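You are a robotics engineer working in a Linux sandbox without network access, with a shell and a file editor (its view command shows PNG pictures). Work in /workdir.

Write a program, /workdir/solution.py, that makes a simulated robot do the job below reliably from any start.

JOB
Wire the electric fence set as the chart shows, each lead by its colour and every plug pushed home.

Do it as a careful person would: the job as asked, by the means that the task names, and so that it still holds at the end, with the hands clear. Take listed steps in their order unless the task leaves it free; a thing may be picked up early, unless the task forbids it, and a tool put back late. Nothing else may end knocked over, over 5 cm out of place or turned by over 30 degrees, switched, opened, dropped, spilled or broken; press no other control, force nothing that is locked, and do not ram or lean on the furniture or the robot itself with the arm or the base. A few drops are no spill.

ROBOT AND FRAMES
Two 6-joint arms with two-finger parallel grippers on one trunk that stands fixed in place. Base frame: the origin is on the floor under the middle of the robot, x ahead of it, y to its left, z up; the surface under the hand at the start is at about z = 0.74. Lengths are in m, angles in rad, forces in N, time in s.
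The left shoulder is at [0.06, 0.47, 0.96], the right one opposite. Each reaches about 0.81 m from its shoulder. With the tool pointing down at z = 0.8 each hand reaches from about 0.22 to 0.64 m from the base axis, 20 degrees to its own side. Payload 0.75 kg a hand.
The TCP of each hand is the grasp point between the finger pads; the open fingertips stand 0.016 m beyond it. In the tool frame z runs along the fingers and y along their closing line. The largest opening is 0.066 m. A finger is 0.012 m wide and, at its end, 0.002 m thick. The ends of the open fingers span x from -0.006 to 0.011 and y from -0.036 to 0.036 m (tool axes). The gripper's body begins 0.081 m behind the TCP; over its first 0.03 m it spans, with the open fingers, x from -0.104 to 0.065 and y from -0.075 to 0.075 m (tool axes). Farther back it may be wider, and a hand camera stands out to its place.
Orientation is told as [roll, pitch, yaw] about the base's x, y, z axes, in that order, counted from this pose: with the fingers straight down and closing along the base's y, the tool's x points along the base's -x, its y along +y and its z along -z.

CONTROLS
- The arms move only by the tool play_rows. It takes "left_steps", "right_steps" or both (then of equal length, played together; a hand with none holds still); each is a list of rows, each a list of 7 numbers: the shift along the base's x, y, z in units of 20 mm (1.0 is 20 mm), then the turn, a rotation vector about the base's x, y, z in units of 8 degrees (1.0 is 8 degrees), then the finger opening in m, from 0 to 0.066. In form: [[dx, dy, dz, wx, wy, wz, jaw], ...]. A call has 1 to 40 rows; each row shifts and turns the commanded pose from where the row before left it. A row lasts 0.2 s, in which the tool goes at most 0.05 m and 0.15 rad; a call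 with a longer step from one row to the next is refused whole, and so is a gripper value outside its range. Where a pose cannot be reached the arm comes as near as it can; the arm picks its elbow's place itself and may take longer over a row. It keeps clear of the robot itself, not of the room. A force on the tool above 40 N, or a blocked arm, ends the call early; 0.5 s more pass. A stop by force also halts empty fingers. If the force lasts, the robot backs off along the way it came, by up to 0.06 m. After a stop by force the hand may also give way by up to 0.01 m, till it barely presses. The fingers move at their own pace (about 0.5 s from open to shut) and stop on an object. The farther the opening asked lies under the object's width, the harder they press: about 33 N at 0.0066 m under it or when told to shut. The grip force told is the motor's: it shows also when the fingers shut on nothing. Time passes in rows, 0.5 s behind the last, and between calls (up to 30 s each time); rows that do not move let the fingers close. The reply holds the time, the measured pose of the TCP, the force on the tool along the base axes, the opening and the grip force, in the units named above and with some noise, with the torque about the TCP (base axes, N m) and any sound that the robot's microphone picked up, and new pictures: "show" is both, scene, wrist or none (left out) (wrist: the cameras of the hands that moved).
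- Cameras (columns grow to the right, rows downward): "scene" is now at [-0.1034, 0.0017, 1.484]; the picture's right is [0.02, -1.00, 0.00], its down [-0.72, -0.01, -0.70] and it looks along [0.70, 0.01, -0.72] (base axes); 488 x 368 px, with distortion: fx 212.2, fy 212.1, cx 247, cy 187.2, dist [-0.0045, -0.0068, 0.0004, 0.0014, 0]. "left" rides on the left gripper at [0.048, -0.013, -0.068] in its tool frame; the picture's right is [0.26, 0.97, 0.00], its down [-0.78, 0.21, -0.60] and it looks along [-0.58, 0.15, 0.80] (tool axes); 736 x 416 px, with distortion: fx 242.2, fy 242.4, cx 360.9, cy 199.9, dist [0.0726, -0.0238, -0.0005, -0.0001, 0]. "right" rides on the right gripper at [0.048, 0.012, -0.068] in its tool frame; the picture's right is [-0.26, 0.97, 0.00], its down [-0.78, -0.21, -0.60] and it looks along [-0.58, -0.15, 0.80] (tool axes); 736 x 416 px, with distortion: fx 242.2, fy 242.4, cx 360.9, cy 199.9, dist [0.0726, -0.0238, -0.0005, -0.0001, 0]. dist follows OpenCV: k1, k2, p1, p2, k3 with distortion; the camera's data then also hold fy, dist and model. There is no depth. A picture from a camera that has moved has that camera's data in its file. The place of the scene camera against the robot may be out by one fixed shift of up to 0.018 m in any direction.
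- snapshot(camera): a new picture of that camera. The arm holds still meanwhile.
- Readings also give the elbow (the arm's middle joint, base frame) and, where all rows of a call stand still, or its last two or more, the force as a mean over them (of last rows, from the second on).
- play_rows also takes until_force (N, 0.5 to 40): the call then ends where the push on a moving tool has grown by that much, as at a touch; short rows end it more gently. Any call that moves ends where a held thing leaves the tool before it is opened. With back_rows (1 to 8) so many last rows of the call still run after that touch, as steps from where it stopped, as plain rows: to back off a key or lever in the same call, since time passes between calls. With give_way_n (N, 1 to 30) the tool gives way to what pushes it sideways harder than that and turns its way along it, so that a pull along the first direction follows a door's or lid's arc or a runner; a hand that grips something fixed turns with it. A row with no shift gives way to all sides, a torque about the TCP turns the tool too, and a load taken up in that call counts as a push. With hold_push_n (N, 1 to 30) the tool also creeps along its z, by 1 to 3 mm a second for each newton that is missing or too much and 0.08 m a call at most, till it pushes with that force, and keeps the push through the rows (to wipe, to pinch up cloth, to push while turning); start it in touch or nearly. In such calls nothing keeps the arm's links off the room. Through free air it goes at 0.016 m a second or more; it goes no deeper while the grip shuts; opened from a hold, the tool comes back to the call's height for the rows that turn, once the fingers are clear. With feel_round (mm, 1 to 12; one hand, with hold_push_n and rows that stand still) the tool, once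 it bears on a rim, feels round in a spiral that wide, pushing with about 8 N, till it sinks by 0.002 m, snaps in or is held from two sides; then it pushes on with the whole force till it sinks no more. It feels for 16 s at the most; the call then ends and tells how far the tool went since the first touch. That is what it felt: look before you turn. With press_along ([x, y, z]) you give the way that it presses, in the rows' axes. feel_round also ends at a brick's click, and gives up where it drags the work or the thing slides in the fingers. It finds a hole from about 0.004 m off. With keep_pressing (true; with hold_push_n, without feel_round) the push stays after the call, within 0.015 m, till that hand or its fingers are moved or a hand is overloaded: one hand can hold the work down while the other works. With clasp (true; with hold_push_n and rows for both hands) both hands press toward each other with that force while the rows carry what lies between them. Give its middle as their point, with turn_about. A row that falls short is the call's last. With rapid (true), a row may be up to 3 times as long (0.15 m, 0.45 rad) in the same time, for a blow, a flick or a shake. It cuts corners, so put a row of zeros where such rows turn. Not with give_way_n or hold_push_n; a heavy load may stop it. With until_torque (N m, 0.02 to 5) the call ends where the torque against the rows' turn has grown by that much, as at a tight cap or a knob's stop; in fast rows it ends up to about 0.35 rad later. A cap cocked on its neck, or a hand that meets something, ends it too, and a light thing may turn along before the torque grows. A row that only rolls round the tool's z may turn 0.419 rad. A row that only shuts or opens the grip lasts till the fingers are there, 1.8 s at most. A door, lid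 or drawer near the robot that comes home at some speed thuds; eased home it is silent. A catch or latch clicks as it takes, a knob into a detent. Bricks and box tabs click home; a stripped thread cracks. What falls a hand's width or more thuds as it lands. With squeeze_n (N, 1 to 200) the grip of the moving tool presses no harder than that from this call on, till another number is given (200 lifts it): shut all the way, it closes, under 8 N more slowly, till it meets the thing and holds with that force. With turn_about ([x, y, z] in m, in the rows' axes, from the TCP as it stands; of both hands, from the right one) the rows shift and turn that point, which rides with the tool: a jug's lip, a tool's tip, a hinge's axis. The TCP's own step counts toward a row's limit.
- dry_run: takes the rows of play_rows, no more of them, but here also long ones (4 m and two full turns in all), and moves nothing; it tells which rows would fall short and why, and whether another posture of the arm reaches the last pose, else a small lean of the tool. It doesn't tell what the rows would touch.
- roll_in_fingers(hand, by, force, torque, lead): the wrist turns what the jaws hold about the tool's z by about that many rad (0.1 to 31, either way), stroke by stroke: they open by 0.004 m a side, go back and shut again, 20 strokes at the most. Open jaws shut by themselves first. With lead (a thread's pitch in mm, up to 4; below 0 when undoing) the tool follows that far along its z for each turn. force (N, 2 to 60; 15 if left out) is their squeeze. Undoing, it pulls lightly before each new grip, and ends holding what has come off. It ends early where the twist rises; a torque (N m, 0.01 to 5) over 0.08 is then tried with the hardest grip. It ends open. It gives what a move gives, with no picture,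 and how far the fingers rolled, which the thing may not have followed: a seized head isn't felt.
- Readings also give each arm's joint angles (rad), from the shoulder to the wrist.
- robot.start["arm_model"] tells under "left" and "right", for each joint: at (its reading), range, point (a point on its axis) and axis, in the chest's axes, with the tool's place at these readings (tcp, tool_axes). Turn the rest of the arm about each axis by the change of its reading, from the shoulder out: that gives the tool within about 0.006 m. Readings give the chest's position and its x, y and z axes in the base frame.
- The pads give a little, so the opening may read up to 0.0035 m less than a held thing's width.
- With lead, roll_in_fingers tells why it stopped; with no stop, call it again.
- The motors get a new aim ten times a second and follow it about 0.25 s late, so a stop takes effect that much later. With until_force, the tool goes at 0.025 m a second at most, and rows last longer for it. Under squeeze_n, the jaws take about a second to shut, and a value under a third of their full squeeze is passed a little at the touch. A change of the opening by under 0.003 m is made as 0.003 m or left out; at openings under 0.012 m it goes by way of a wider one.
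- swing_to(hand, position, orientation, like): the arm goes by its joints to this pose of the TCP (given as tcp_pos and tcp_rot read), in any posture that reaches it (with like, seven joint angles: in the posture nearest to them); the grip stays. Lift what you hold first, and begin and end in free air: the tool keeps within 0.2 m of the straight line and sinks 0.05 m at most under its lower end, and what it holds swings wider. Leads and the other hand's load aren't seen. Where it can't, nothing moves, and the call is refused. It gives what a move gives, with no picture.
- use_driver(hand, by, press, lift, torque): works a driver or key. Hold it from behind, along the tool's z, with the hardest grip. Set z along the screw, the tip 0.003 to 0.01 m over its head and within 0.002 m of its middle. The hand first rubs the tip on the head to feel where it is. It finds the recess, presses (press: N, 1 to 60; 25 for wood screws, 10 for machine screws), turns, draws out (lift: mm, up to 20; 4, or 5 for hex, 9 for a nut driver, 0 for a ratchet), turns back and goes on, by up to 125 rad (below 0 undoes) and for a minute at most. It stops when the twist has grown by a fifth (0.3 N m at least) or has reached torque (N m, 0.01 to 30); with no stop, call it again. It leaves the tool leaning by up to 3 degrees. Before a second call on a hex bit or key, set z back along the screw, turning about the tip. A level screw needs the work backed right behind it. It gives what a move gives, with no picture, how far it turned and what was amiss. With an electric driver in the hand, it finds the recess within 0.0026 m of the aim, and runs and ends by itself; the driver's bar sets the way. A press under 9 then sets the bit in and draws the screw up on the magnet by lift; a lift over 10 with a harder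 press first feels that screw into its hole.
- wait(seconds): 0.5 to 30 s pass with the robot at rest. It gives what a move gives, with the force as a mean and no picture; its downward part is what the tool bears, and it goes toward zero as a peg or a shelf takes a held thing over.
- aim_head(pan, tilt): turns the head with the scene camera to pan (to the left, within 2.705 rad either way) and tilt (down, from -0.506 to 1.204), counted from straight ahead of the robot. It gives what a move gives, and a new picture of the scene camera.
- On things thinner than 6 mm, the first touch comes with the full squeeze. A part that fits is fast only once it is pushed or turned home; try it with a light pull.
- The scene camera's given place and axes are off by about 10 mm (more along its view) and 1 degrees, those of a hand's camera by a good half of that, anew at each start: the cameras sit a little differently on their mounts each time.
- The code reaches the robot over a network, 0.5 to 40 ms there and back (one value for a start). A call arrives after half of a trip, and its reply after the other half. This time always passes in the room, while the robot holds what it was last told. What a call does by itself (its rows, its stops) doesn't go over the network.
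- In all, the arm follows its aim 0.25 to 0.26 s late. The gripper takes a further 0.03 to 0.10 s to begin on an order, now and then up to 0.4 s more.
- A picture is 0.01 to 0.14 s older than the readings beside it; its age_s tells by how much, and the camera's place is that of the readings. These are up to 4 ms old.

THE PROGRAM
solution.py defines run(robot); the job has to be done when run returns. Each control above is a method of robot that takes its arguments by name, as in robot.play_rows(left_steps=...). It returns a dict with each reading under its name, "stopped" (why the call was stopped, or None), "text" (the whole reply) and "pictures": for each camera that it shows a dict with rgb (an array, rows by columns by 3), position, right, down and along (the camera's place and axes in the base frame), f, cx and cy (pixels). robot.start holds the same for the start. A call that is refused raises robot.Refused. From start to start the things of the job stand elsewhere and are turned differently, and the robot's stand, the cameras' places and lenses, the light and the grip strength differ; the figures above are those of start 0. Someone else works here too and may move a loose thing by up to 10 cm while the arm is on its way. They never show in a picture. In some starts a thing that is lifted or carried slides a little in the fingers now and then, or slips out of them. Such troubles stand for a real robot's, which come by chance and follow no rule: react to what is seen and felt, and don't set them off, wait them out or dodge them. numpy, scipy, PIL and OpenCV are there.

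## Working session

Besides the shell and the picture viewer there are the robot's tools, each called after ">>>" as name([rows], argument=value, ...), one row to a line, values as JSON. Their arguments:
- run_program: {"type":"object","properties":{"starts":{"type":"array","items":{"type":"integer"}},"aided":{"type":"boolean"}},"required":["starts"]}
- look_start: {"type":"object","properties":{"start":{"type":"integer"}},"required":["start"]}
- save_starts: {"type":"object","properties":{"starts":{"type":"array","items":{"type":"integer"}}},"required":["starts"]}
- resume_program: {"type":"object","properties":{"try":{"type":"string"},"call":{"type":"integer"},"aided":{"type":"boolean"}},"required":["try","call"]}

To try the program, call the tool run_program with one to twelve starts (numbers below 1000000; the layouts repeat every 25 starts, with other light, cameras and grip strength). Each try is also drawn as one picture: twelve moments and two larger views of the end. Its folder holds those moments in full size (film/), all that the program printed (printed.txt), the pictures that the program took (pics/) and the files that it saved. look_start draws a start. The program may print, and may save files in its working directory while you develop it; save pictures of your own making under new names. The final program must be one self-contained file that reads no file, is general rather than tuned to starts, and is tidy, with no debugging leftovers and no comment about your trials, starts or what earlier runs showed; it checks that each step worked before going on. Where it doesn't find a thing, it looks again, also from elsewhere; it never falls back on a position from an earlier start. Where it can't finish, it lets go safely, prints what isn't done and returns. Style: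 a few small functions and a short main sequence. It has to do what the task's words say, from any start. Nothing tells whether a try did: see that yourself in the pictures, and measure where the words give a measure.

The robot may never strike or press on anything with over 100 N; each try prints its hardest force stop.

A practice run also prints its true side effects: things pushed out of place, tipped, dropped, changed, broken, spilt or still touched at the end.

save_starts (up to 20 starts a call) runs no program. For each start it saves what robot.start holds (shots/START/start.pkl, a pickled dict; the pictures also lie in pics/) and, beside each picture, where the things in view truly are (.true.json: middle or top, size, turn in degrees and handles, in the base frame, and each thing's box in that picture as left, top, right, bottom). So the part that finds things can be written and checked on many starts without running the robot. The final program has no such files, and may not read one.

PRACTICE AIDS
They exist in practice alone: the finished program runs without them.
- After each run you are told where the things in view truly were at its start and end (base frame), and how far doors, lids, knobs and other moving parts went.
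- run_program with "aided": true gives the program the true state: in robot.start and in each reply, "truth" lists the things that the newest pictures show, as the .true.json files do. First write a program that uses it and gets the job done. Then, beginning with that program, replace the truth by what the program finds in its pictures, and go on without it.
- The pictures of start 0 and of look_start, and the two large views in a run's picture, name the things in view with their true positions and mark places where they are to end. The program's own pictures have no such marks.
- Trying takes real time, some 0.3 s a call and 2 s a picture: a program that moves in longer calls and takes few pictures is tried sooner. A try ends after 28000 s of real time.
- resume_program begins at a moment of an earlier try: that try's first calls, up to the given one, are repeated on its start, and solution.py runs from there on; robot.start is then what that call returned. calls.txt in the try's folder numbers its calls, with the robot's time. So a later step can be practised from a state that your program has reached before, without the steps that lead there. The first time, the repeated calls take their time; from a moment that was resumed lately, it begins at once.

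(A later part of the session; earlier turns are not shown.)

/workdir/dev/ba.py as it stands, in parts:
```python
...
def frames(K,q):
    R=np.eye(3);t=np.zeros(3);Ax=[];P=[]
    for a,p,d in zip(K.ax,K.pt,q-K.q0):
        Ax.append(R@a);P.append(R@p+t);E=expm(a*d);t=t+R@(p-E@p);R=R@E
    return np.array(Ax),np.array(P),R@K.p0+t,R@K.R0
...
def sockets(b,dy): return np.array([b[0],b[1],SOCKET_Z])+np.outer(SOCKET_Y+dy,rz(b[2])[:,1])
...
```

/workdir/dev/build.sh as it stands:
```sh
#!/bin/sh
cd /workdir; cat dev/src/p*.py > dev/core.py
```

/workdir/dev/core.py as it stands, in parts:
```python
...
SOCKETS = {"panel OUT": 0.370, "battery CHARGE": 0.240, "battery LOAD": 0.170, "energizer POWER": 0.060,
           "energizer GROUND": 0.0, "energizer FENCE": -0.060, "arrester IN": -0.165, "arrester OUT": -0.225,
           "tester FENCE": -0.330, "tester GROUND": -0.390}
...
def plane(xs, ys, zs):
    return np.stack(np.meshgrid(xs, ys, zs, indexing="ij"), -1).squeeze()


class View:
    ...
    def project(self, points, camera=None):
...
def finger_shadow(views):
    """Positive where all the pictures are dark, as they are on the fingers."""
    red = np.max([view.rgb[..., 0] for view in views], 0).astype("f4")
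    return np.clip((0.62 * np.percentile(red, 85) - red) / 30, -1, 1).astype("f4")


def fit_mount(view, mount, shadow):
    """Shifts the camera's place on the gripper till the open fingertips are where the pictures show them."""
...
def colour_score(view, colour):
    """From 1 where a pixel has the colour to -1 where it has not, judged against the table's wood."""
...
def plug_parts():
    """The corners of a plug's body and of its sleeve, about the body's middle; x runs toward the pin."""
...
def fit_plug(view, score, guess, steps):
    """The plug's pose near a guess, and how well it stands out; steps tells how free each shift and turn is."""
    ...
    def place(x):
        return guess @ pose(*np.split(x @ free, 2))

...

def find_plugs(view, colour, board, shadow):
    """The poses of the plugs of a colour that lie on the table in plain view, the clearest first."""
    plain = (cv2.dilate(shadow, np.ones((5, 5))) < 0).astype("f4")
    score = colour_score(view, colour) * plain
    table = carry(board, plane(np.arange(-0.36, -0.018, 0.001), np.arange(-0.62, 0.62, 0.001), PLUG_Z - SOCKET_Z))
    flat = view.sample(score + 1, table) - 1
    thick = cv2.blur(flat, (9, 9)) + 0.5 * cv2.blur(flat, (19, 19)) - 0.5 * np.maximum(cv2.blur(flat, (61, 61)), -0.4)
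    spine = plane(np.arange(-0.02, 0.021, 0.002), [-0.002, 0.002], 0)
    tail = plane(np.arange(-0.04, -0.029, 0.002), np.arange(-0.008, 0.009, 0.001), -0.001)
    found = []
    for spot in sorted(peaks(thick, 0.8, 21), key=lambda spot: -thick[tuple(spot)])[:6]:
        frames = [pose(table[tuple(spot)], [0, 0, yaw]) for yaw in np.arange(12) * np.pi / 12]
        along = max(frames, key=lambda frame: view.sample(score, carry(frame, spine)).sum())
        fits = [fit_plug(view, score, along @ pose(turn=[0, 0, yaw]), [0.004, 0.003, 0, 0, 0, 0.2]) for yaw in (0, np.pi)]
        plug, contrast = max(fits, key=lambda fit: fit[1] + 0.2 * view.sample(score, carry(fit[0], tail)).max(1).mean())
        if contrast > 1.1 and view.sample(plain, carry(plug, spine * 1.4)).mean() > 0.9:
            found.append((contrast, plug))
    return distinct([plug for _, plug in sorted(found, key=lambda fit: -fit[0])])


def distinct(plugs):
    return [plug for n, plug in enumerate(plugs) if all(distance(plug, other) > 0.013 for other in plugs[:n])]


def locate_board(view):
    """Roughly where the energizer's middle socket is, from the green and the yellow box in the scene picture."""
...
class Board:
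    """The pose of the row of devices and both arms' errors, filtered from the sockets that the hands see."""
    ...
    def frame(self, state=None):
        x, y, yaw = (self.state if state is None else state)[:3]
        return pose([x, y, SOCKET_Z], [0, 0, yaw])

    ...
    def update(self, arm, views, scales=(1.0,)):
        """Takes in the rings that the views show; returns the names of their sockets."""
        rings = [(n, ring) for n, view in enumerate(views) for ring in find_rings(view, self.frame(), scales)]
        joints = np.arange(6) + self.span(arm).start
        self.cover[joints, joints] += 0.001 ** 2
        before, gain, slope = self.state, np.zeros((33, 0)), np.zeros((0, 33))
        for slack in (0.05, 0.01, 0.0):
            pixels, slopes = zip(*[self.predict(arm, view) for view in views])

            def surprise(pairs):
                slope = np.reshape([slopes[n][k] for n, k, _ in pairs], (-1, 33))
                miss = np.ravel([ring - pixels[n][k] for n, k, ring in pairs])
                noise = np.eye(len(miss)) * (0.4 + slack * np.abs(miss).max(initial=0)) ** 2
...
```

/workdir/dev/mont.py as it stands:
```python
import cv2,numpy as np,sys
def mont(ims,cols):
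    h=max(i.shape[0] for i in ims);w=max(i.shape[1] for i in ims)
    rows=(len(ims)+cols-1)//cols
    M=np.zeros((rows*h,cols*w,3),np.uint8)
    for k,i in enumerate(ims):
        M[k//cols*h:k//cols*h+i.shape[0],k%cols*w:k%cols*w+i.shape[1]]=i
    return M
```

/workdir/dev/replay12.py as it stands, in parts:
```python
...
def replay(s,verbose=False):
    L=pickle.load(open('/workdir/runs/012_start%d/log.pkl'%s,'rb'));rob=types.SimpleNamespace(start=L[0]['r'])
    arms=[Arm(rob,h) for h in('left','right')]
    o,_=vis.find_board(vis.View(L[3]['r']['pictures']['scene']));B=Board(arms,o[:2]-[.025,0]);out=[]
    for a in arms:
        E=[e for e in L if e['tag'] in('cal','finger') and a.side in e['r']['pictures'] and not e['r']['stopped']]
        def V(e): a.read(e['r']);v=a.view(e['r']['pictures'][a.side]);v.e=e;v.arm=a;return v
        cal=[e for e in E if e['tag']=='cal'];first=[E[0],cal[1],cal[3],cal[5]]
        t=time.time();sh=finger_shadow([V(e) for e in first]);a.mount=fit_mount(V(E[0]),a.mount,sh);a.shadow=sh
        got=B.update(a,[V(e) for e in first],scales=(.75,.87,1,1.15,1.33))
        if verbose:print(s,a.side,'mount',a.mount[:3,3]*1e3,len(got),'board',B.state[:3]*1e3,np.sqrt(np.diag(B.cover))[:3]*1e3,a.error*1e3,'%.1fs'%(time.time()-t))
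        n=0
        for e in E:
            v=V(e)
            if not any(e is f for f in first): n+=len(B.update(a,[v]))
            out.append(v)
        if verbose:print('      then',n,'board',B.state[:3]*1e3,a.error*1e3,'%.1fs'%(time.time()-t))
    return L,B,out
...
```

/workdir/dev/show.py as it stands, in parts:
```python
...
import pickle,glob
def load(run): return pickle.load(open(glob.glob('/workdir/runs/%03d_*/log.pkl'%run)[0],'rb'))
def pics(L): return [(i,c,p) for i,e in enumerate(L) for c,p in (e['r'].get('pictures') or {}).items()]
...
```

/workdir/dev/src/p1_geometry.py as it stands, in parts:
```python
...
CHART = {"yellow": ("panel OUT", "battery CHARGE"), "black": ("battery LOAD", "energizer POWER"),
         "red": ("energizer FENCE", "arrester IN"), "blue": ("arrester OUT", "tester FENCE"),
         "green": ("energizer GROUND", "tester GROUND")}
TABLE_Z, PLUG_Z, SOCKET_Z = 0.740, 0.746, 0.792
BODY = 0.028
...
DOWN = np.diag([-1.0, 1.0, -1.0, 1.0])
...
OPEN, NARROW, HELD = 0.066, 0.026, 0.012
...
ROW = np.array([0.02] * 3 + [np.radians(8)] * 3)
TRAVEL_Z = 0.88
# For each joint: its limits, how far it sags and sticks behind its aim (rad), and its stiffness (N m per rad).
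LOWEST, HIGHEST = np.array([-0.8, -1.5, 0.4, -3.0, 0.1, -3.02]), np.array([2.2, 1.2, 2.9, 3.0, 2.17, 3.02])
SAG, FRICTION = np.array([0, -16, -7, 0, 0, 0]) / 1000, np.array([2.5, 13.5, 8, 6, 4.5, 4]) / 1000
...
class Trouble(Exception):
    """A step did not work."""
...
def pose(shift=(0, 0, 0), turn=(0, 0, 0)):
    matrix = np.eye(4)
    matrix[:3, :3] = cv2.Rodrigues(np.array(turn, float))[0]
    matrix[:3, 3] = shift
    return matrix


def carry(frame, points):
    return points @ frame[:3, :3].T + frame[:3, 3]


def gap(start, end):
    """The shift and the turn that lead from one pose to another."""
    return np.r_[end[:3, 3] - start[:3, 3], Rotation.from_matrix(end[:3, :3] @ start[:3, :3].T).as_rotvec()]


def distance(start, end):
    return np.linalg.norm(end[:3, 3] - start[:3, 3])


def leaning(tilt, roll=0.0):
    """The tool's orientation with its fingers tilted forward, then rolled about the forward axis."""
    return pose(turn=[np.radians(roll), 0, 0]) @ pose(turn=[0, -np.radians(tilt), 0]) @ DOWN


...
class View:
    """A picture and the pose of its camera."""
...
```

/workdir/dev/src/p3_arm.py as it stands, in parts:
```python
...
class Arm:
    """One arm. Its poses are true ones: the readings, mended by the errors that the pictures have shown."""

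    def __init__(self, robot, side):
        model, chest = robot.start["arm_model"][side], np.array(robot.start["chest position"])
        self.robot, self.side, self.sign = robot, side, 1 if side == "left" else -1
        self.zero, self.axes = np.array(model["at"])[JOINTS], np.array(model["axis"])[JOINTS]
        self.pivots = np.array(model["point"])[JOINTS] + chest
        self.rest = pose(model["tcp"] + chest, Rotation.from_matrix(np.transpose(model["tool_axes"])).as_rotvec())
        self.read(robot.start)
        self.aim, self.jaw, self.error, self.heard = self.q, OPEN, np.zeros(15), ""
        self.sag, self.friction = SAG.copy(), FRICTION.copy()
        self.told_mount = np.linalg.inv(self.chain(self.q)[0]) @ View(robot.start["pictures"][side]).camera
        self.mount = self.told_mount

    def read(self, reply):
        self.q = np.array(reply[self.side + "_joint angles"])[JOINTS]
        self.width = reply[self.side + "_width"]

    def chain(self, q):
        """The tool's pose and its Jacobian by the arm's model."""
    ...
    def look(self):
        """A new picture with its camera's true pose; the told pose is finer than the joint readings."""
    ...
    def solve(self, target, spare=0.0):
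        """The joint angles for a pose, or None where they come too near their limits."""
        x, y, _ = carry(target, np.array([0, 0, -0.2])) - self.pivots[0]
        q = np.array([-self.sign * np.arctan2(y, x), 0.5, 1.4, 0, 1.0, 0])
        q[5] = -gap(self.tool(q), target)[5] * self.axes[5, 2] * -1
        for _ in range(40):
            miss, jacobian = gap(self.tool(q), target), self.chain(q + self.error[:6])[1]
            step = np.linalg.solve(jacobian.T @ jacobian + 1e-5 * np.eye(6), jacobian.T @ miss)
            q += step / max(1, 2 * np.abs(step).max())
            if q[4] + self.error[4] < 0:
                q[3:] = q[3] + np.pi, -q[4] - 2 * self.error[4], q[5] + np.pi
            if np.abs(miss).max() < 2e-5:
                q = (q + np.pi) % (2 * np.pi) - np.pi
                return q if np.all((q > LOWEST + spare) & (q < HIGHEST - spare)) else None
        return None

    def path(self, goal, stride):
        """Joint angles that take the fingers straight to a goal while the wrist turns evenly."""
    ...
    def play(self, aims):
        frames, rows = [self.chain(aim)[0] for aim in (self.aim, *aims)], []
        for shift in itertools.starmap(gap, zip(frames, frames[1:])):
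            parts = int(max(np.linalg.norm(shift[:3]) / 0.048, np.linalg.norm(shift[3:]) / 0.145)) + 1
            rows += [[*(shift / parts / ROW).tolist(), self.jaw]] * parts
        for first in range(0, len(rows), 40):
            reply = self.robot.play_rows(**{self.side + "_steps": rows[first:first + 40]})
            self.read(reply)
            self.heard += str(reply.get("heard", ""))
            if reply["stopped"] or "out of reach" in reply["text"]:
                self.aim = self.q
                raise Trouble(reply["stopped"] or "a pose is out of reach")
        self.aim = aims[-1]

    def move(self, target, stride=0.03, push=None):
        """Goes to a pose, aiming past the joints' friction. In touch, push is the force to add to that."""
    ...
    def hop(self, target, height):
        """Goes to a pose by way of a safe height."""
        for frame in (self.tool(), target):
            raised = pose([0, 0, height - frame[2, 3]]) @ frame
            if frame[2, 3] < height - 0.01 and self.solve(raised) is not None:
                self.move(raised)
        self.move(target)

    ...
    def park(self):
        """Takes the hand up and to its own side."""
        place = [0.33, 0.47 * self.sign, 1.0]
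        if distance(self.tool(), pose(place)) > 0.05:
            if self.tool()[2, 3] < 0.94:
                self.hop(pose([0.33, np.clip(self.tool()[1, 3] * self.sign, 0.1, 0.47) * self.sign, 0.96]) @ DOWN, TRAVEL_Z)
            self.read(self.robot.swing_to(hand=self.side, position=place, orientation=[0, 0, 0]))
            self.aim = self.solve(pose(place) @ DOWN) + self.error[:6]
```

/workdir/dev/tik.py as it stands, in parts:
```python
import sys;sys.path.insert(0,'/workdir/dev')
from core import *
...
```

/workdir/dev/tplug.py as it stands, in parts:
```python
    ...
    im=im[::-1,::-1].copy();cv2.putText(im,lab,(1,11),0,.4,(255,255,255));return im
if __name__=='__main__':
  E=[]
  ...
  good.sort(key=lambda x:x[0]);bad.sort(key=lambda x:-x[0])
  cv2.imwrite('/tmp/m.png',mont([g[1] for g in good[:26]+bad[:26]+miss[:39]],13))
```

```bash
cd /workdir; python3 - <<'E'
s=open('dev/src/p3_arm.py').read()
s=s.replace("q[5] = -gap(self.tool(q), target)[5] * self.axes[5, 2] * -1","q[5] = self.sign * gap(self.tool(q), target)[5]")
s=s.replace('self.aim, self.jaw, self.error, self.heard = self.q, OPEN, np.zeros(15), ""','self.command, self.jaw, self.error, self.heard = self.rest, OPEN, np.zeros(15), ""')
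s=s.replace("frames, rows = [self.chain(aim)[0] for aim in (self.aim, *aims)], []","frames, rows = [self.command] + [self.chain(aim)[0] for aim in aims], []")
s=s.replace("self.aim = self.q\n","self.command = self.chain(self.q)[0]\n").replace("self.aim = aims[-1]","self.command = frames[-1]")
s=s.replace("self.aim = self.solve(pose(place) @ DOWN) + self.error[:6]","self.command = pose(place) @ DOWN")
open('dev/src/p3_arm.py','w').write(s)
E
cat > dev/src/p5_job.py <<'E'


# ---------------------------------------------------------------- the job

def lookout(arm, board, back, along, height, tilt, yaw=0):
    """Takes the hand to a place in front of the devices, or the nearest it can reach, and takes a picture."""
    for outward, steeper in itertools.product((0, 0.05, -0.05, 0.1), (0, 10)):
        target = board.frame() @ pose([-back, along + outward * arm.sign, height - SOCKET_Z], [0, 0, np.radians(yaw)])
        target = target @ leaning(tilt - steeper)
        if arm.solve(target, 0.03) is not None:
            arm.hop(target, TRAVEL_Z)
            return arm.look()
    raise Trouble("no place to look from")


def survey(arm, board):
    """Learns where the arm's fingers show in its camera, and where the sockets are for this arm."""
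    side = arm.sign
    views = [lookout(arm, board, *place) for place in
             [(0.17, 0.30 * side, 0.91, 0), (0.15, 0.30 * side, 0.88, 25), (0.15, 0.18 * side, 0.88, 20),
              (0.15, 0.06 * side, 0.88, 25)]]
    arm.mount = fit_mount(views[0], arm.mount, finger_shadow(views))
    if len(board.update(arm, views, (0.75, 0.87, 1, 1.15, 1.33))) < 5:
        raise Trouble("the sockets were not found")
    arm.jaw = HELD
    views = [lookout(arm, board, *place) for place in
             [(0.12, 0.06 * side, 0.87, 25, 40 * side), (0.17, 0.18 * side, 0.87, 0), (0.12, 0.30 * side, 0.87, 25, -45 * side)]]
    arm.shadow = finger_shadow(views)
    arm.blind = cv2.dilate(arm.shadow, np.ones((9, 25)))
    board.update(arm, views)
    arm.jaw = NARROW


def take_turn(arm, board):
    for other in board.arms:
        if other is not arm:
            other.park()


def search(board, colour, count, near):
    """Looks over the table, beginning near a point, till it has seen that many loose plugs of a colour."""
    along = carry(np.linalg.inv(board.frame()), near)[1]
    places = itertools.product((0.10, 0.19, 0.27), along + np.array([0, -0.12, 0.12, -0.28, 0.28, -0.45, 0.45, -0.6, 0.6]))
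    plugs = []
    for back, y in sorted(places, key=lambda place: abs(place[1] - along) + 0.5 * place[0]):
        if abs(y) < 0.5 and len(plugs) < count:
            arm = max(board.arms, key=lambda arm: arm.sign * (y + board.state[1]) - 0.2 * arm.tool()[2, 3])
            take_turn(arm, board)
            try:
                view = lookout(arm, board, back, y, 0.90, 8)
            except Trouble:
                continue
            board.update(arm, [view])
            plugs = distinct(plugs + find_plugs(view, colour, board.frame(), arm.blind))
    return plugs


def is_clear(tool, board):
    """Whether the gripper keeps off the devices in this pose."""
    hull = [[-0.002, 0.015, 0.016], [0.009, 0.015, 0.016], [-0.02, 0.045, -0.034], [0.03, 0.045, -0.034],
            [-0.104, 0.06, -0.081], [-0.02, 0.075, -0.081], [0.065, 0.06, -0.081]]
    x, _, z = carry(np.linalg.inv(board.frame()) @ tool, np.r_[hull, np.multiply(hull, [1, -1, 1])]).T
    return not np.any((x > -0.006) & (z < 0.078) | (x > -0.019) & (z < -0.035))


def seat(arm, socket, grip):
    """The pose of a plug that is home in a socket, rolled so that the arm can push it there."""
    for roll in (0, 15, -15, 30, -30):
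        home = socket @ pose([-BODY / 2, 0, 0], [np.radians(roll), 0, 0])
        if all(arm.solve(home @ pose([x, 0, 0]) @ grip, 0.05) is not None for x in (0, -0.08)):
            return home
    return None


def choose(board, plugs, names):
    """The arm, plug, grip and socket to go on with: those that drag the lead's other end the least."""
    def dragging(pair):
        plug, socket = pair[0], board.socket(pair[1])
        return sum(distance(other, socket) * (0.5 if other is plug else 1) for other in plugs)

    for plug, name in sorted(itertools.product(plugs, names), key=dragging):
        socket = board.socket(name)
        for arm in sorted(board.arms, key=lambda arm: -arm.sign * socket[1, 3]):
            for tilt in (30, 35, 25):
                grip = pose(GRIP) @ leaning(tilt)
                if (is_clear(plug @ grip, board) and arm.solve(plug @ grip, 0.04) is not None
                        and arm.solve(plug @ HOVER @ grip, 0.04) is not None and seat(arm, socket, grip) is not None):
                    return arm, plug, grip, name
    raise Trouble("no plug lies within reach")


def pick_up(arm, board, colour, plug, grip):
    """Grips a plug by its sides and lifts it; returns the tool's pose on the plug."""
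    arm.hop(plug @ HOVER @ grip, TRAVEL_Z)
    for _ in range(4):
        expected = plug
        seen = find_plugs(arm.look(), colour, board.frame(), arm.blind)
        plug = min(seen, key=lambda each: distance(each, expected), default=None)
        if plug is None or distance(plug, expected) > 0.03 or not is_clear(plug @ grip, board):
            raise Trouble("the plug is not where it was")
        if distance(plug, expected) < 0.008 and abs(gap(plug, expected)[5]) < 0.15:
            break
        arm.move(plug @ HOVER @ grip)
    arm.move(plug @ pose([0, 0, 0.02]) @ grip, 0.02)
    arm.move(plug @ pose([0, 0, 0.005]) @ grip, 0.008)
    arm.move(plug @ pose([0, 0, -0.002]) @ grip, 0.004, np.zeros(6))
    arm.grip(0.0)
    ahead = (np.linalg.inv(plug) @ arm.tool())[0, 3]
    arm.move(plug @ pose([0, 0, 0.06]) @ grip, 0.015)
    if not 0.0095 < arm.width < 0.0145:
        raise Trouble("the fingers missed the plug")
    return pose([ahead - grip[0, 3], 0, 0]) @ grip


def held_as(arm, view, colour, grip):
    """The tool's pose on the held plug, as the picture shows it."""
    score = colour_score(view, colour) * (arm.shadow < 0)
    tool = arm.tool(view.q)
    plug, contrast = fit_plug(view, score, tool @ np.linalg.inv(grip), [0.003, 0.001, 0.002, 0, 0.04, 0])
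    if contrast < 0.5 or not 0.0095 < arm.width < 0.0145:
        raise Trouble("the plug is not in the fingers")
    return np.linalg.inv(plug) @ tool


def push_home(arm, home, grip, pin):
    """Feeds the pin into the socket and pushes harder and harder; tells whether it snapped home."""
    def depth():
        return (np.linalg.inv(home) @ arm.tool() @ np.linalg.inv(grip))[0, 3] + pin

    def at(deep):
        return home @ pose([deep - pin, 0, 0]) @ grip

    for deep in (-0.012, -0.007, -0.004):
        arm.move(at(deep), 0.008)
    arm.heard = ""
    arm.move(at(0.004), 0.003, np.zeros(6))
    for force in np.arange(2, 30, 2):
        lever = carry(home, np.array([BODY / 2, 0, 0])) - at(pin)[:3, 3]
        arm.move(at(depth() + 0.002), 0.001, force * np.r_[home[:3, 0], np.cross(lever, home[:3, 0])])
        if "snap" in arm.heard or force >= 8 and depth() < 0.001:
            break
    arm.move(at(depth()), 0.001, np.zeros(6))
    return "snap" in arm.heard


def plug_in(arm, board, colour, name, grip):
    """Takes the held plug to a socket, pushes it home and lets go."""
    pin = 0.010 if colour in ("yellow", "black") else 0.014
    roll = np.linalg.inv(board.socket(name)) @ seat(arm, board.socket(name), grip)
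    arm.hop(board.socket(name) @ roll @ pose([-0.08, 0, 0]) @ grip, 0.85)
    for sideways, up in ((0, 0), (0, 2), (0, -2), (2.5, 0), (-2.5, 0), (0, 4), (0, -4)):
        view = arm.look()
        board.update(arm, [view])
        grip = held_as(arm, view, colour, grip)
        arm.move(board.socket(name) @ roll @ pose([-0.035, 0.005 * arm.sign, -0.004]) @ grip)
        board.update(arm, [arm.look()])
        home = board.socket(name) @ roll @ pose([0, sideways / 1000, up / 1000])
        if push_home(arm, home, grip, pin):
            arm.grip(NARROW)
            arm.move(home @ pose([-0.015, 0, 0.045]) @ grip, 0.015)
            return
        arm.move(home @ pose([-0.03, 0, 0]) @ grip, 0.01, np.zeros(6))
        arm.move(home @ pose([-0.08, 0, 0]) @ grip)
    raise Trouble("the plug would not go home")


def put_down(arm, board):
    """Lays down what the hand holds, or just opens it, and lifts it clear."""
    if arm.jaw == 0 and arm.width > 0.003:
        spot = arm.tool()
        spot[0, 3], spot[2, 3] = min(spot[0, 3], board.state[0] - 0.09), PLUG_Z + GRIP[2] + 0.004
        arm.hop(spot, 0.82)
    arm.grip(NARROW)
    arm.move(pose([-0.01, 0, max(0, 0.84 - arm.tool()[2, 3])]) @ arm.tool())


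def wire(board, colour, names):
    """Plugs a lead into the named sockets; returns those that are still empty."""
    names, near = list(names), board.socket(names[0])[:3, 3]
    for _ in range(6):
        arm = None
        try:
            plugs = search(board, colour, len(names), near)
            arm, plug, grip, name = choose(board, plugs, names)
            near = max(plugs, key=lambda other: distance(other, plug))[:3, 3]
            take_turn(arm, board)
            plug_in(arm, board, colour, name, pick_up(arm, board, colour, plug, grip))
            names.remove(name)
        except Trouble as trouble:
            print(f"{colour} lead: {trouble}")
            if arm:
                put_down(arm, board)
        if not names:
            break
    return names


def run(robot):
    arms = [Arm(robot, "left"), Arm(robot, "right")]
    for arm in arms:
        arm.park()
    board = Board(arms, locate_board(View(robot.aim_head(pan=0.0, tilt=0.85)["pictures"]["scene"])))
    for arm in arms[::-1]:
        take_turn(arm, board)
        survey(arm, board)
    for colour, names in CHART.items():
        for name in wire(board, colour, names):
            print(f"Not done: the {colour} lead is not in {name}.")
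    for arm in arms:
        arm.park()
E
python3 - <<'E'
s=open('/workdir/dev/src/p1_geometry.py').read()
s=s.replace("TRAVEL_Z = 0.88\n","TRAVEL_Z = 0.88\nGRIP = [-0.003, 0, 0.012]\n")
s=s.replace('''def carry(frame''','''HOVER = pose([-0.02, 0, 0.055])


def carry(frame''')
open('/workdir/dev/src/p1_geometry.py','w').write(s)
s=open('/workdir/dev/src/p4_board.py').read()
s=s.replace('''        rings = [(n, ring)''','''        rings = [(n, ring)''')
open('/workdir/dev/src/p4_board.py','w').write(s)
E
cat > dev/wrap.py <<'E'
"""dev wrapper: logs calls and the core's steps"""
import sys;sys.path.insert(0,'/workdir/dev')
import core,pickle,numpy as np,time,traceback,copy,shutil
from core import gap,pose
LOG=[];S=dict(n=0,t=0,truth=None,board=None)
def out(*a): print('%d|%.0f'%(S['n'],S['t']),*a)
def mm(x,d=1): return '['+' '.join('%.*f'%(d,v*1e3) for v in np.ravel(x))+']'
def pp(P): return '(%.3f %.3f %.0f)'%(P[0,3],P[1,3],np.degrees(np.arctan2(P[1,0],P[0,0])))
class Proxy:
    def __init__(s,r): s.r=r;s.start=r.start;s.Refused=r.Refused;LOG.append(dict(k='start',r=r.start))
    def __getattr__(s,name):
        f=getattr(s.r,name)
        def call(**kw):
            S['n']+=1;r=f(**kw);S['t']=r.get('time',S['t'])
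            if r.get('truth') and r.get('pictures'):S['truth']=r['truth']
            if r.get('heard') or r.get('stopped'): out('   *',r.get('heard') or '',(r.get('stopped') or '')[:110])
            LOG.append(dict(k='call',n=S['n'],name=name,kw=kw,r={k:v for k,v in r.items() if k!='pictures' or name=='aim_head'}))
            return r
        return call
def hook(owner,name,after=None,before=None):
    f=getattr(owner,name,None)
    if f is None: return
    def g(*a,**k):
        if before: before(*a,**k)
        r=f(*a,**k)
        if after: after(r,*a,**k)
        return r
    setattr(owner,name,g)
def rec(k,**kw): LOG.append(dict(k=k,n=S['n'],**kw))
def on_look(v,arm): v.n=S['n'];v.side=arm.side;v.truth=S['truth'];rec('view',view=v)
def on_update(r,b,arm,views,*a,**k):
    S['board']=b;rec('update',names=r,state=b.state.copy(),sd=np.sqrt(np.diag(b.cover)),side=arm.side,views=[v.n for v in views])
def on_move(r,arm,target,stride=0,push=None,**k):
    rec('move',side=arm.side,target=target,tool=arm.tool(),push=push,q=arm.q,sag=arm.sag.copy(),fr=arm.friction.copy(),w=arm.width)
def on_find(r,view,colour,board,*a): rec('find',view=view.n,colour=colour,plugs=r,board=board)
def on_survey(r,arm,b):
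    rec('survey',side=arm.side,mount=arm.mount,shadow=arm.shadow,blind=arm.blind);out('survey',arm.side,mm(b.state[:3]),'mount',mm(arm.mount[:3,3]-arm.told_mount[:3,3]),'err',mm(arm.error[:6],0))
def on_choose(r,b,plugs,names,*a):
    arm,plug,grip,name=r[:4];out('choose',[pp(p) for p in plugs],'->',arm.side,pp(plug),name,'tilt %.0f'%np.degrees(np.arcsin(grip[0,2])))
def on_pick(r,arm,*a): out('  picked w',arm.width,'grip',mm(r[:3,3]))
def on_held(r,arm,view,colour,grip,*a):
    rec('held',view=view.n,colour=colour,grip=r,prior=grip,tool=arm.tool(view.q));out('  held',mm(r[:3,3]),'tilt %.1f'%np.degrees(np.arcsin(r[0,2])))
def pre_push(*a): S['i']=len(LOG)
def on_push(r,arm,home,grip,pin,*a):
    M=[e for e in LOG[S['i']:] if e['k']=='move'];E=[(np.linalg.inv(home)@e['tool']@np.linalg.inv(grip)@pose([.014+pin,0,0]))[:3,3]-[.014,0,0] for e in M]
    i=[e['push'] is not None for e in M].index(True)
    rec('push',ok=r,tips=E,F=[0 if e['push'] is None else np.linalg.norm(e['push'][:3]) for e in M],home=home,grip=grip,pin=pin,side=arm.side)
    out('  push',r,'pre',mm(E[i-1][1:]),'depth',' '.join('%.0f:%.1f'%(np.linalg.norm(e['push'][:3]),x[0]*1e3) for e,x in zip(M[i:],E[i:]) if e['push'] is not None),'end',mm(E[-1][1:]))
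hook(core.Arm,'look',on_look);hook(core.Board,'update',on_update);hook(core.Arm,'move',on_move);hook(core,'find_plugs',on_find)
hook(core,'survey',on_survey);hook(core,'choose',on_choose);hook(core,'pick_up',on_pick);hook(core,'held_as',on_held);hook(core,'push_home',on_push,pre_push)
def run(robot,main=None):
    shutil.copy(core.__file__,'core_used.py');t=time.time()
    try: (main or core.run)(Proxy(robot))
    except Exception: traceback.print_exc(file=sys.stdout)
    out('real %.0f s'%(time.time()-t));pickle.dump(LOG,open('log.pkl','wb'))
E
python3 - <<'E'
s=open('/workdir/dev/src/p4_board.py').read()
s=s.replace('''        rings = [(n, ring) for''','''        rings = [(n, ring) for''')
s=s.replace('''        """Takes in the rings that the views show; returns the names of their sockets."""
''','''        """Takes in the rings that the views show; returns the names of their sockets."""
        for view in views:
            view.camera = arm.tool(view.q) @ arm.mount
''')
open('/workdir/dev/src/p4_board.py','w').write(s)
E
sh dev/build.sh; cat > solution.py <<'E'
import sys;sys.path.insert(0,'/workdir/dev')
from wrap import run
E
python3 -c "import solution"
```

```text
(no output)
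```

>>> run_program(starts=[0], aided=true)

```text
start 0: the program ran to its end; ended at 2099 s after 1141 calls; force stops 13, the hardest at 51 N; side effects: none; picture: runs/013_start0/film.png
truly, at the start (base frame, m): yellow lead middle [0.248, -0.026, 0.745]; yellow plug middle [0.332, 0.027, 0.746], turned -87.0 degrees; yellow plug middle [0.344, -0.064, 0.746], turned -85.0 degrees; black lead middle [0.233, 0.152, 0.743]; black plug middle [0.304, 0.226, 0.746], turned -71.0 degrees; black plug middle [0.334, 0.137, 0.746], turned -71.0 degrees; red lead middle [0.339, -0.25, 0.744]; red plug middle [0.37, -0.141, 0.747], turned -40.0 degrees; red plug middle [0.447, -0.241, 0.746], turned -57.0 degrees; blue lead middle [0.341, -0.155, 0.743]; blue plug middle [0.434, -0.108, 0.746], turned -90.0 degrees; blue plug middle [0.434, -0.202, 0.746], turned -90.0 degrees; green lead middle [0.253, -0.107, 0.742]; green plug middle [0.426, 0.057, 0.746], turned -97.0 degrees; green plug middle [0.375, -0.311, 0.746], turned -98.0 degrees
truly, at the end (base frame, m): yellow lead middle [0.456, 0.237, 0.797]; yellow plug middle [0.486, 0.28, 0.793], turned -14.0 degrees; yellow plug middle [0.485, 0.15, 0.792], turned -91.0 degrees; black lead middle [0.363, 0.125, 0.743]; black plug middle [0.46, 0.102, 0.746], turned -124.0 degrees; black plug middle [0.43, 0.075, 0.746], turned -98.0 degrees; red lead middle [0.361, -0.185, 0.742]; red plug middle [0.455, -0.174, 0.75], turned -107.0 degrees; red plug middle [0.442, -0.251, 0.747], turned -109.0 degrees; blue lead middle [0.357, -0.102, 0.745]; blue plug middle [0.468, -0.055, 0.746], turned -91.0 degrees; blue plug middle [0.395, -0.225, 0.749], turned -149.0 degrees; green lead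 middle [0.277, -0.092, 0.744]; green plug middle [0.411, -0.083, 0.761], turned -129.0 degrees; green plug middle [0.414, -0.078, 0.747], turned -51.0 degrees; scrap tray middle [0.475, 0.8, 0.755], turned -90.0 degrees
2)'] -> right (0.428 -0.208 2) arrester OUT tilt 30
blue lead: the fingers missed the plug
804|1393 choose ['(0.406 -0.314 -9)', '(0.427 -0.200 7)'] -> right (0.427 -0.200 7) arrester OUT tilt 30
blue lead: the fingers missed the plug
817|1418 choose ['(0.406 -0.314 -11)', '(0.427 -0.196 8)'] -> right (0.427 -0.196 8) arrester OUT tilt 30
825|1434   picked w 0.0117 grip [4.2 0.0 12.0]
829|1440   held [10.8 0.3 20.8] tilt 24.5
840|1457    *  stopped in row 5 (right hand): the force on the tool passed its limit at 40 N (the readings are from after the
blue lead: stopped in row 5 (right hand): the force on the tool passed its limit at 40 N (the readings are from after the stop); the commanded pose is now the measured one
Not done: the blue lead is not in arrester OUT.
Not done: the blue lead is not in tester FENCE.
847|1476 choose ['(0.425 0.017 -19)', '(0.366 -0.344 -25)'] -> right (0.366 -0.344 -25) energizer GROUND tilt 30
855|1495   picked w 0.0118 grip [-2.9 0.0 12.0]
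859|1503   held [-9.0 1.6 16.8] tilt 26.5
873|1521    *  stopped in row 4 (right hand): the arm was blocked; the commanded pose is now the measured one
green lead: stopped in row 4 (right hand): the arm was blocked; the commanded pose is now the measured one
883|1543 choose ['(0.411 -0.078 40)', '(0.426 0.017 -19)'] -> right (0.426 0.017 -19) energizer GROUND tilt 30
green lead: the plug is not where it was
904|1589 choose ['(0.411 -0.078 39)', '(0.425 0.017 -21)'] -> right (0.425 0.017 -21) energizer GROUND tilt 25
green lead: the plug is not where it was
925|1634 choose ['(0.411 -0.078 38)', '(0.425 0.017 -20)'] -> right (0.425 0.017 -20) energizer GROUND tilt 30
936|1658   picked w 0.0118 grip [-2.3 0.0 12.0]
940|1665   held [2.2 -0.5 -4.0] tilt -3.5
951|1687   push False pre [0.7 2.0] depth 0:-3.7 2:-3.8 4:-2.9 6:-2.6 8:-2.9 0:-3.3 end [0.4 -3.4]
954|1690   held [-4.5 1.9 17.4] tilt 23.7
968|1708    *  stopped in row 4 (right hand): the arm was blocked; the commanded pose is now the measured one
green lead: stopped in row 4 (right hand): the arm was blocked; the commanded pose is now the measured one
1049|1887 choose ['(0.413 -0.074 -36)'] -> right (0.413 -0.074 -36) energizer GROUND tilt 30
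green lead: the plug is not where it was
1132|2074 choose ['(0.412 -0.074 -37)'] -> right (0.412 -0.074 -37) energizer GROUND tilt 30
green lead: the plug is not where it was
Not done: the green lead is not in energizer GROUND.
Not done: the green lead is not in tester GROUND.
1141|2099 real 2271 s
```

```bash
cd /workdir; cut -c1-200 runs/013_start0/printed.txt | head -75
```

```text
18|39 survey right [504.5 -93.3 -5.9] mount [-6.5 1.1 -0.5] err [16 4 1 -59 -55 -68]
35|80 survey left [496.5 -83.6 12.1] mount [-0.2 -3.8 -6.7] err [-4 -2 -4 -31 49 -3]
57|131 choose ['(0.327 0.031 3)', '(0.341 -0.060 5)'] -> left (0.341 -0.060 5) battery CHARGE tilt 30
65|144   picked w 0.0118 grip [-2.1 0.0 12.0]
69|152   held [-5.4 -2.1 14.3] tilt 29.5
81|166    * snap 
82|168   push True pre [-2.0 -0.7] depth 0:3.3 2:4.1 4:5.3 6:7.1 8:8.1 10:8.8 12:12.0 0:12.0 end [2.0 -1.8]
89|179 choose ['(0.348 0.058 -53)'] -> left (0.348 0.058 -53) panel OUT tilt 25
yellow lead: the plug is not where it was
99|199 choose ['(0.348 0.058 -53)'] -> left (0.348 0.058 -53) panel OUT tilt 25
107|213   picked w 0.0118 grip [0.3 0.0 12.0]
111|222   held [-5.3 -2.0 14.5] tilt 25.1
120|232    * snap 
121|233   push True pre [1.4 0.3] depth 0:2.9 2:4.9 4:9.7 6:11.9 0:11.1 end [1.5 -0.8]
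130|247 choose ['(0.328 0.139 20)', '(0.296 0.227 21)'] -> left (0.296 0.227 21) battery LOAD tilt 30
138|261   picked w 0.0118 grip [-2.6 0.0 12.0]
142|268   held [-5.0 -2.1 11.7] tilt 19.1
156|286    *  stopped in row 3 (left hand): the arm was blocked; the commanded pose is now the measured one
black lead: stopped in row 3 (left hand): the arm was blocked; the commanded pose is now the measured one
166|300 choose ['(0.406 0.087 5)', '(0.357 0.121 84)'] -> left (0.357 0.121 84) battery LOAD tilt 30
black lead: the plug is not where it was
177|337 choose ['(0.406 0.087 5)', '(0.357 0.121 86)'] -> left (0.357 0.121 86) battery LOAD tilt 30
187|354   picked w 0.0118 grip [-1.5 0.0 12.0]
191|363   held [10.5 0.6 -12.1] tilt 16.3
202|388   push False pre [-2.1 -6.2] depth 0:-16.9 2:-18.4 4:-18.7 6:-18.6 8:-17.6 0:-18.4 end [-3.7 -6.0]
205|390   held [-4.1 0.8 3.8] tilt 26.8
216|403   push False pre [-0.6 0.1] depth 0:-3.6 2:-3.7 4:-2.7 6:-1.7 8:-1.1 0:-1.8 end [-1.5 -1.0]
219|406   held [-5.9 0.5 4.1] tilt 24.9
230|419   push False pre [-0.4 0.3] depth 0:-3.4 2:-3.6 4:-4.0 6:-3.5 8:-3.3 0:-3.5 end [-1.1 -2.3]
233|422   held [-7.0 0.1 5.1] tilt 22.4
244|436   push False pre [-0.7 -1.3] depth 0:-1.2 2:-1.3 4:-1.0 6:-0.4 8:-0.8 0:-2.1 end [-0.4 -2.0]
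247|439   held [-7.5 -0.0 5.8] tilt 23.1
258|452   push False pre [-0.9 -1.4] depth 0:-1.8 2:-1.3 4:-2.2 6:-1.5 8:-1.2 0:-2.1 end [-0.9 -1.9]
261|455   held [-7.5 -0.0 5.8] tilt 23.1
274|470    *  stopped in row 3 (left hand): the force on the tool passed its limit at 40 N (the readings are from after the 
black lead: stopped in row 3 (left hand): the force on the tool passed its limit at 40 N (the readings are from after the stop); the commanded pose is now the measured one
282|483 choose ['(0.413 0.088 4)', '(0.399 0.051 -73)'] -> left (0.399 0.051 -73) battery LOAD tilt 30
290|499   picked w 0.0118 grip [-4.3 0.0 12.0]
294|509   held [-6.8 -2.0 8.6] tilt 25.9
307|525    *  stopped in row 3 (left hand): the force on the tool passed its limit at 40 N (the readings are from after the 
black lead: stopped in row 3 (left hand): the force on the tool passed its limit at 40 N (the readings are from after the stop); the commanded pose is now the measured one
315|538 choose ['(0.429 0.065 41)', '(0.411 0.084 -1)'] -> left (0.411 0.084 -1) battery LOAD tilt 30
325|556   picked w 0.0118 grip [-2.8 0.0 12.0]
329|563   held [18.6 0.5 -2.4] tilt 18.1
340|591   push False pre [-11.9 -1.1] depth 0:-19.6 2:-19.8 4:-20.2 6:-20.3 8:-20.6 0:-20.7 end [-8.8 2.9]
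343|593   held [16.6 2.4 -17.6] tilt 17.4
349|602    *  stopped in row 8 (left hand): the force on the tool passed its limit at 40 N (the readings are from after the 
black lead: stopped in row 8 (left hand): the force on the tool passed its limit at 40 N (the readings are from after the stop); the commanded pose is now the measured one
369|640 choose ['(0.419 0.075 -5)', '(0.457 0.100 -34)'] -> left (0.419 0.075 -5) battery LOAD tilt 30
377|653   picked w 0.0118 grip [-1.5 0.0 12.0]
381|658   held [4.2 -1.3 6.2] tilt 31.2
392|673   push False pre [-1.9 0.5] depth 0:-6.6 2:-7.3 4:-6.8 6:-7.2 8:-6.9 0:-8.1 end [0.7 -3.7]
395|676   held [10.7 0.2 -0.9] tilt 30.5
406|692   push False pre [-5.0 -2.5] depth 0:-12.8 2:-13.3 4:-13.1 6:-13.2 8:-13.3 0:-13.4 end [-0.3 -2.5]
409|695   held [12.9 0.7 -2.4] tilt 31.4
420|713   push False pre [-7.7 -3.2] depth 0:-15.4 2:-15.6 4:-15.1 6:-15.4 8:-15.5 0:-15.5 end [-1.4 -2.1]
423|716   held [15.1 1.1 -3.2] tilt 33.3
434|734   push False pre [-9.7 -3.5] depth 0:-17.6 2:-18.3 4:-17.5 6:-18.0 8:-17.8 0:-18.1 end [-2.7 -1.5]
437|737   held [20.2 4.5 -22.8] tilt 17.9
441|743    *  stopped in row 3 (left hand): the force on the tool passed its limit at 40 N (the readings are from after the 
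black lead: stopped in row 3 (left hand): the force on the tool passed its limit at 40 N (the readings are from after the stop); the commanded pose is now the measured one
Not done: the black lead is not in battery LOAD.
Not done: the black lead is not in energizer POWER.
459|777 choose ['(0.445 -0.240 33)', '(0.368 -0.144 52)'] -> right (0.368 -0.144 52) arrester IN tilt 35
468|806   picked w 0.0118 grip [-1.7 0.0 12.0]
472|820   held [17.2 -5.1 8.6] tilt 47.6
483|840   push False pre [5.7 -7.5] depth 0:-12.9 2:-11.9 4:-11.9 6:-12.1 8:-11.3 0:-12.1 end [2.6 -0.2]
486|842   held [4.2 1.3 15.2] tilt 18.0
502|867    *  stopped in row 3 (right hand): the force on the tool passed its limit at 48 N (the readings are from after the
red lead: stopped in row 3 (right hand): the force on the tool passed its limit at 48 N (the readings are from after the stop); the commanded pose is now the measured one
510|881 choose ['(0.400 -0.235 -6)', '(0.445 -0.245 28)'] -> right (0.400 -0.235 -6) arrester IN tilt 30
517|893    *  stopped in row 2 (right hand): the force on the tool passed its limit at 40 N (the readings are from after the
red lead: stopped in row 2 (right hand): the force on the tool passed its limit at 40 N (the readings are from after the stop); the commanded pose is now the measured one
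533|924 choose ['(0.402 -0.233 -7)', '(0.444 -0.246 30)'] -> right (0.402 -0.233 -7) arrester IN tilt 30
541|940   picked w 0.0118 grip [-2.9 0.0 12.0]
```

```bash
cd /workdir; cat > dev/dbg.py <<'E'
import sys;sys.path.insert(0,'/workdir/dev')
from core import *
import pickle,glob
from mont import mont
np.set_printoptions(precision=1,suppress=True,linewidth=200)
class Run:
    def __init__(s,name):
        s.dir=glob.glob('/workdir/runs/*%s'%name)[0] if '_' in str(name) else glob.glob('/workdir/runs/%03d_*'%int(name))[0]
        s.L=pickle.load(open(s.dir+'/log.pkl','rb'));s.V={e['n']:e['view'] for e in s.L if e['k']=='view'}
        s.sv={e['side']:e for e in s.L if e['k']=='survey'};s.start=s.L[0]['r']
    def of(s,k): return [e for e in s.L if e['k']==k]
    def board(s,n):
        st=[e for e in s.of('update') if e['n']<=n][-1]['state'];return pose([st[0],st[1],SOCKET_Z],[0,0,st[2]])
def tile(v,plugs=(),lab='',centre=None,r=None,size=200,mask=None,rgb=None,pts=()):
    rgb=v.rgb if rgb is None else rgb
    if centre is None: k=size/736;u0=np.zeros(2);wh=(size,int(416*k))
    else: k=size/(2*r);u0=np.array(centre)-r;wh=(size,size)
    A=np.c_[np.eye(2)*k,-u0*k];im=cv2.warpAffine(np.ascontiguousarray(rgb[...,::-1]),A,wh,flags=cv2.INTER_CUBIC if k>1 else cv2.INTER_AREA)
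    if mask is not None:
        m=cv2.warpAffine(mask.astype('f4'),A,wh)>0;cv2.drawContours(im,cv2.findContours(m.astype('u1'),cv2.RETR_LIST,cv2.CHAIN_APPROX_NONE)[0],-1,(255,255,0),1)
    for P,col in zip(plugs,[(255,0,255),(255,255,255),(0,255,255)]*9):
        for part in plug_parts(): cv2.polylines(im,[cv2.convexHull(((v.project(carry(P,part))-u0)*k*16).astype('i4'))],True,col,1,cv2.LINE_AA,4)
    for X in pts: cv2.drawMarker(im,tuple(((v.project(X)-u0)*k).round().astype(int).tolist()),(0,255,255),cv2.MARKER_CROSS,7)
    im=im[::-1,::-1].copy();cv2.putText(im,str(lab),(2,12),0,.42,(0,0,0),3);cv2.putText(im,str(lab),(2,12),0,.42,(255,255,255));return im
def save(ims,cols): cv2.imwrite('/tmp/m.png',mont(ims,cols))
def held(R,sel=slice(None)):
    ims=[]
    for e in R.of('held')[sel]:
        v=R.V[e['view']];c=v.project(carry(e['tool'],np.array([.008,0,.008])))
        ims.append(tile(v,[e['tool']@np.linalg.inv(e['grip'])],'%d %s'%(v.n,e['colour']),c,60,mask=R.sv[v.side]['shadow']))
    return ims
def views(R,ns,size=490):
    ims=[]
    for n in ns:
        n=min(R.V,key=lambda m:abs(m-n));v=R.V[n];P=sum([e['plugs'] for e in R.of('find') if e['view']==n],[])
        try: pts=carry(R.board(n),plane(0,list(SOCKETS.values()),0))
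        except IndexError: pts=()
        ims.append(tile(v,P,n,size=size,pts=pts))
    return ims
if __name__=='__main__':
    R=Run(sys.argv[1])
    if sys.argv[2]=='held': save(held(R)[:32],8)
    else: save(views(R,list(map(int,sys.argv[2:]))),3)
E
python3 dev/dbg.py 13 held
```

```text
(no output)
```

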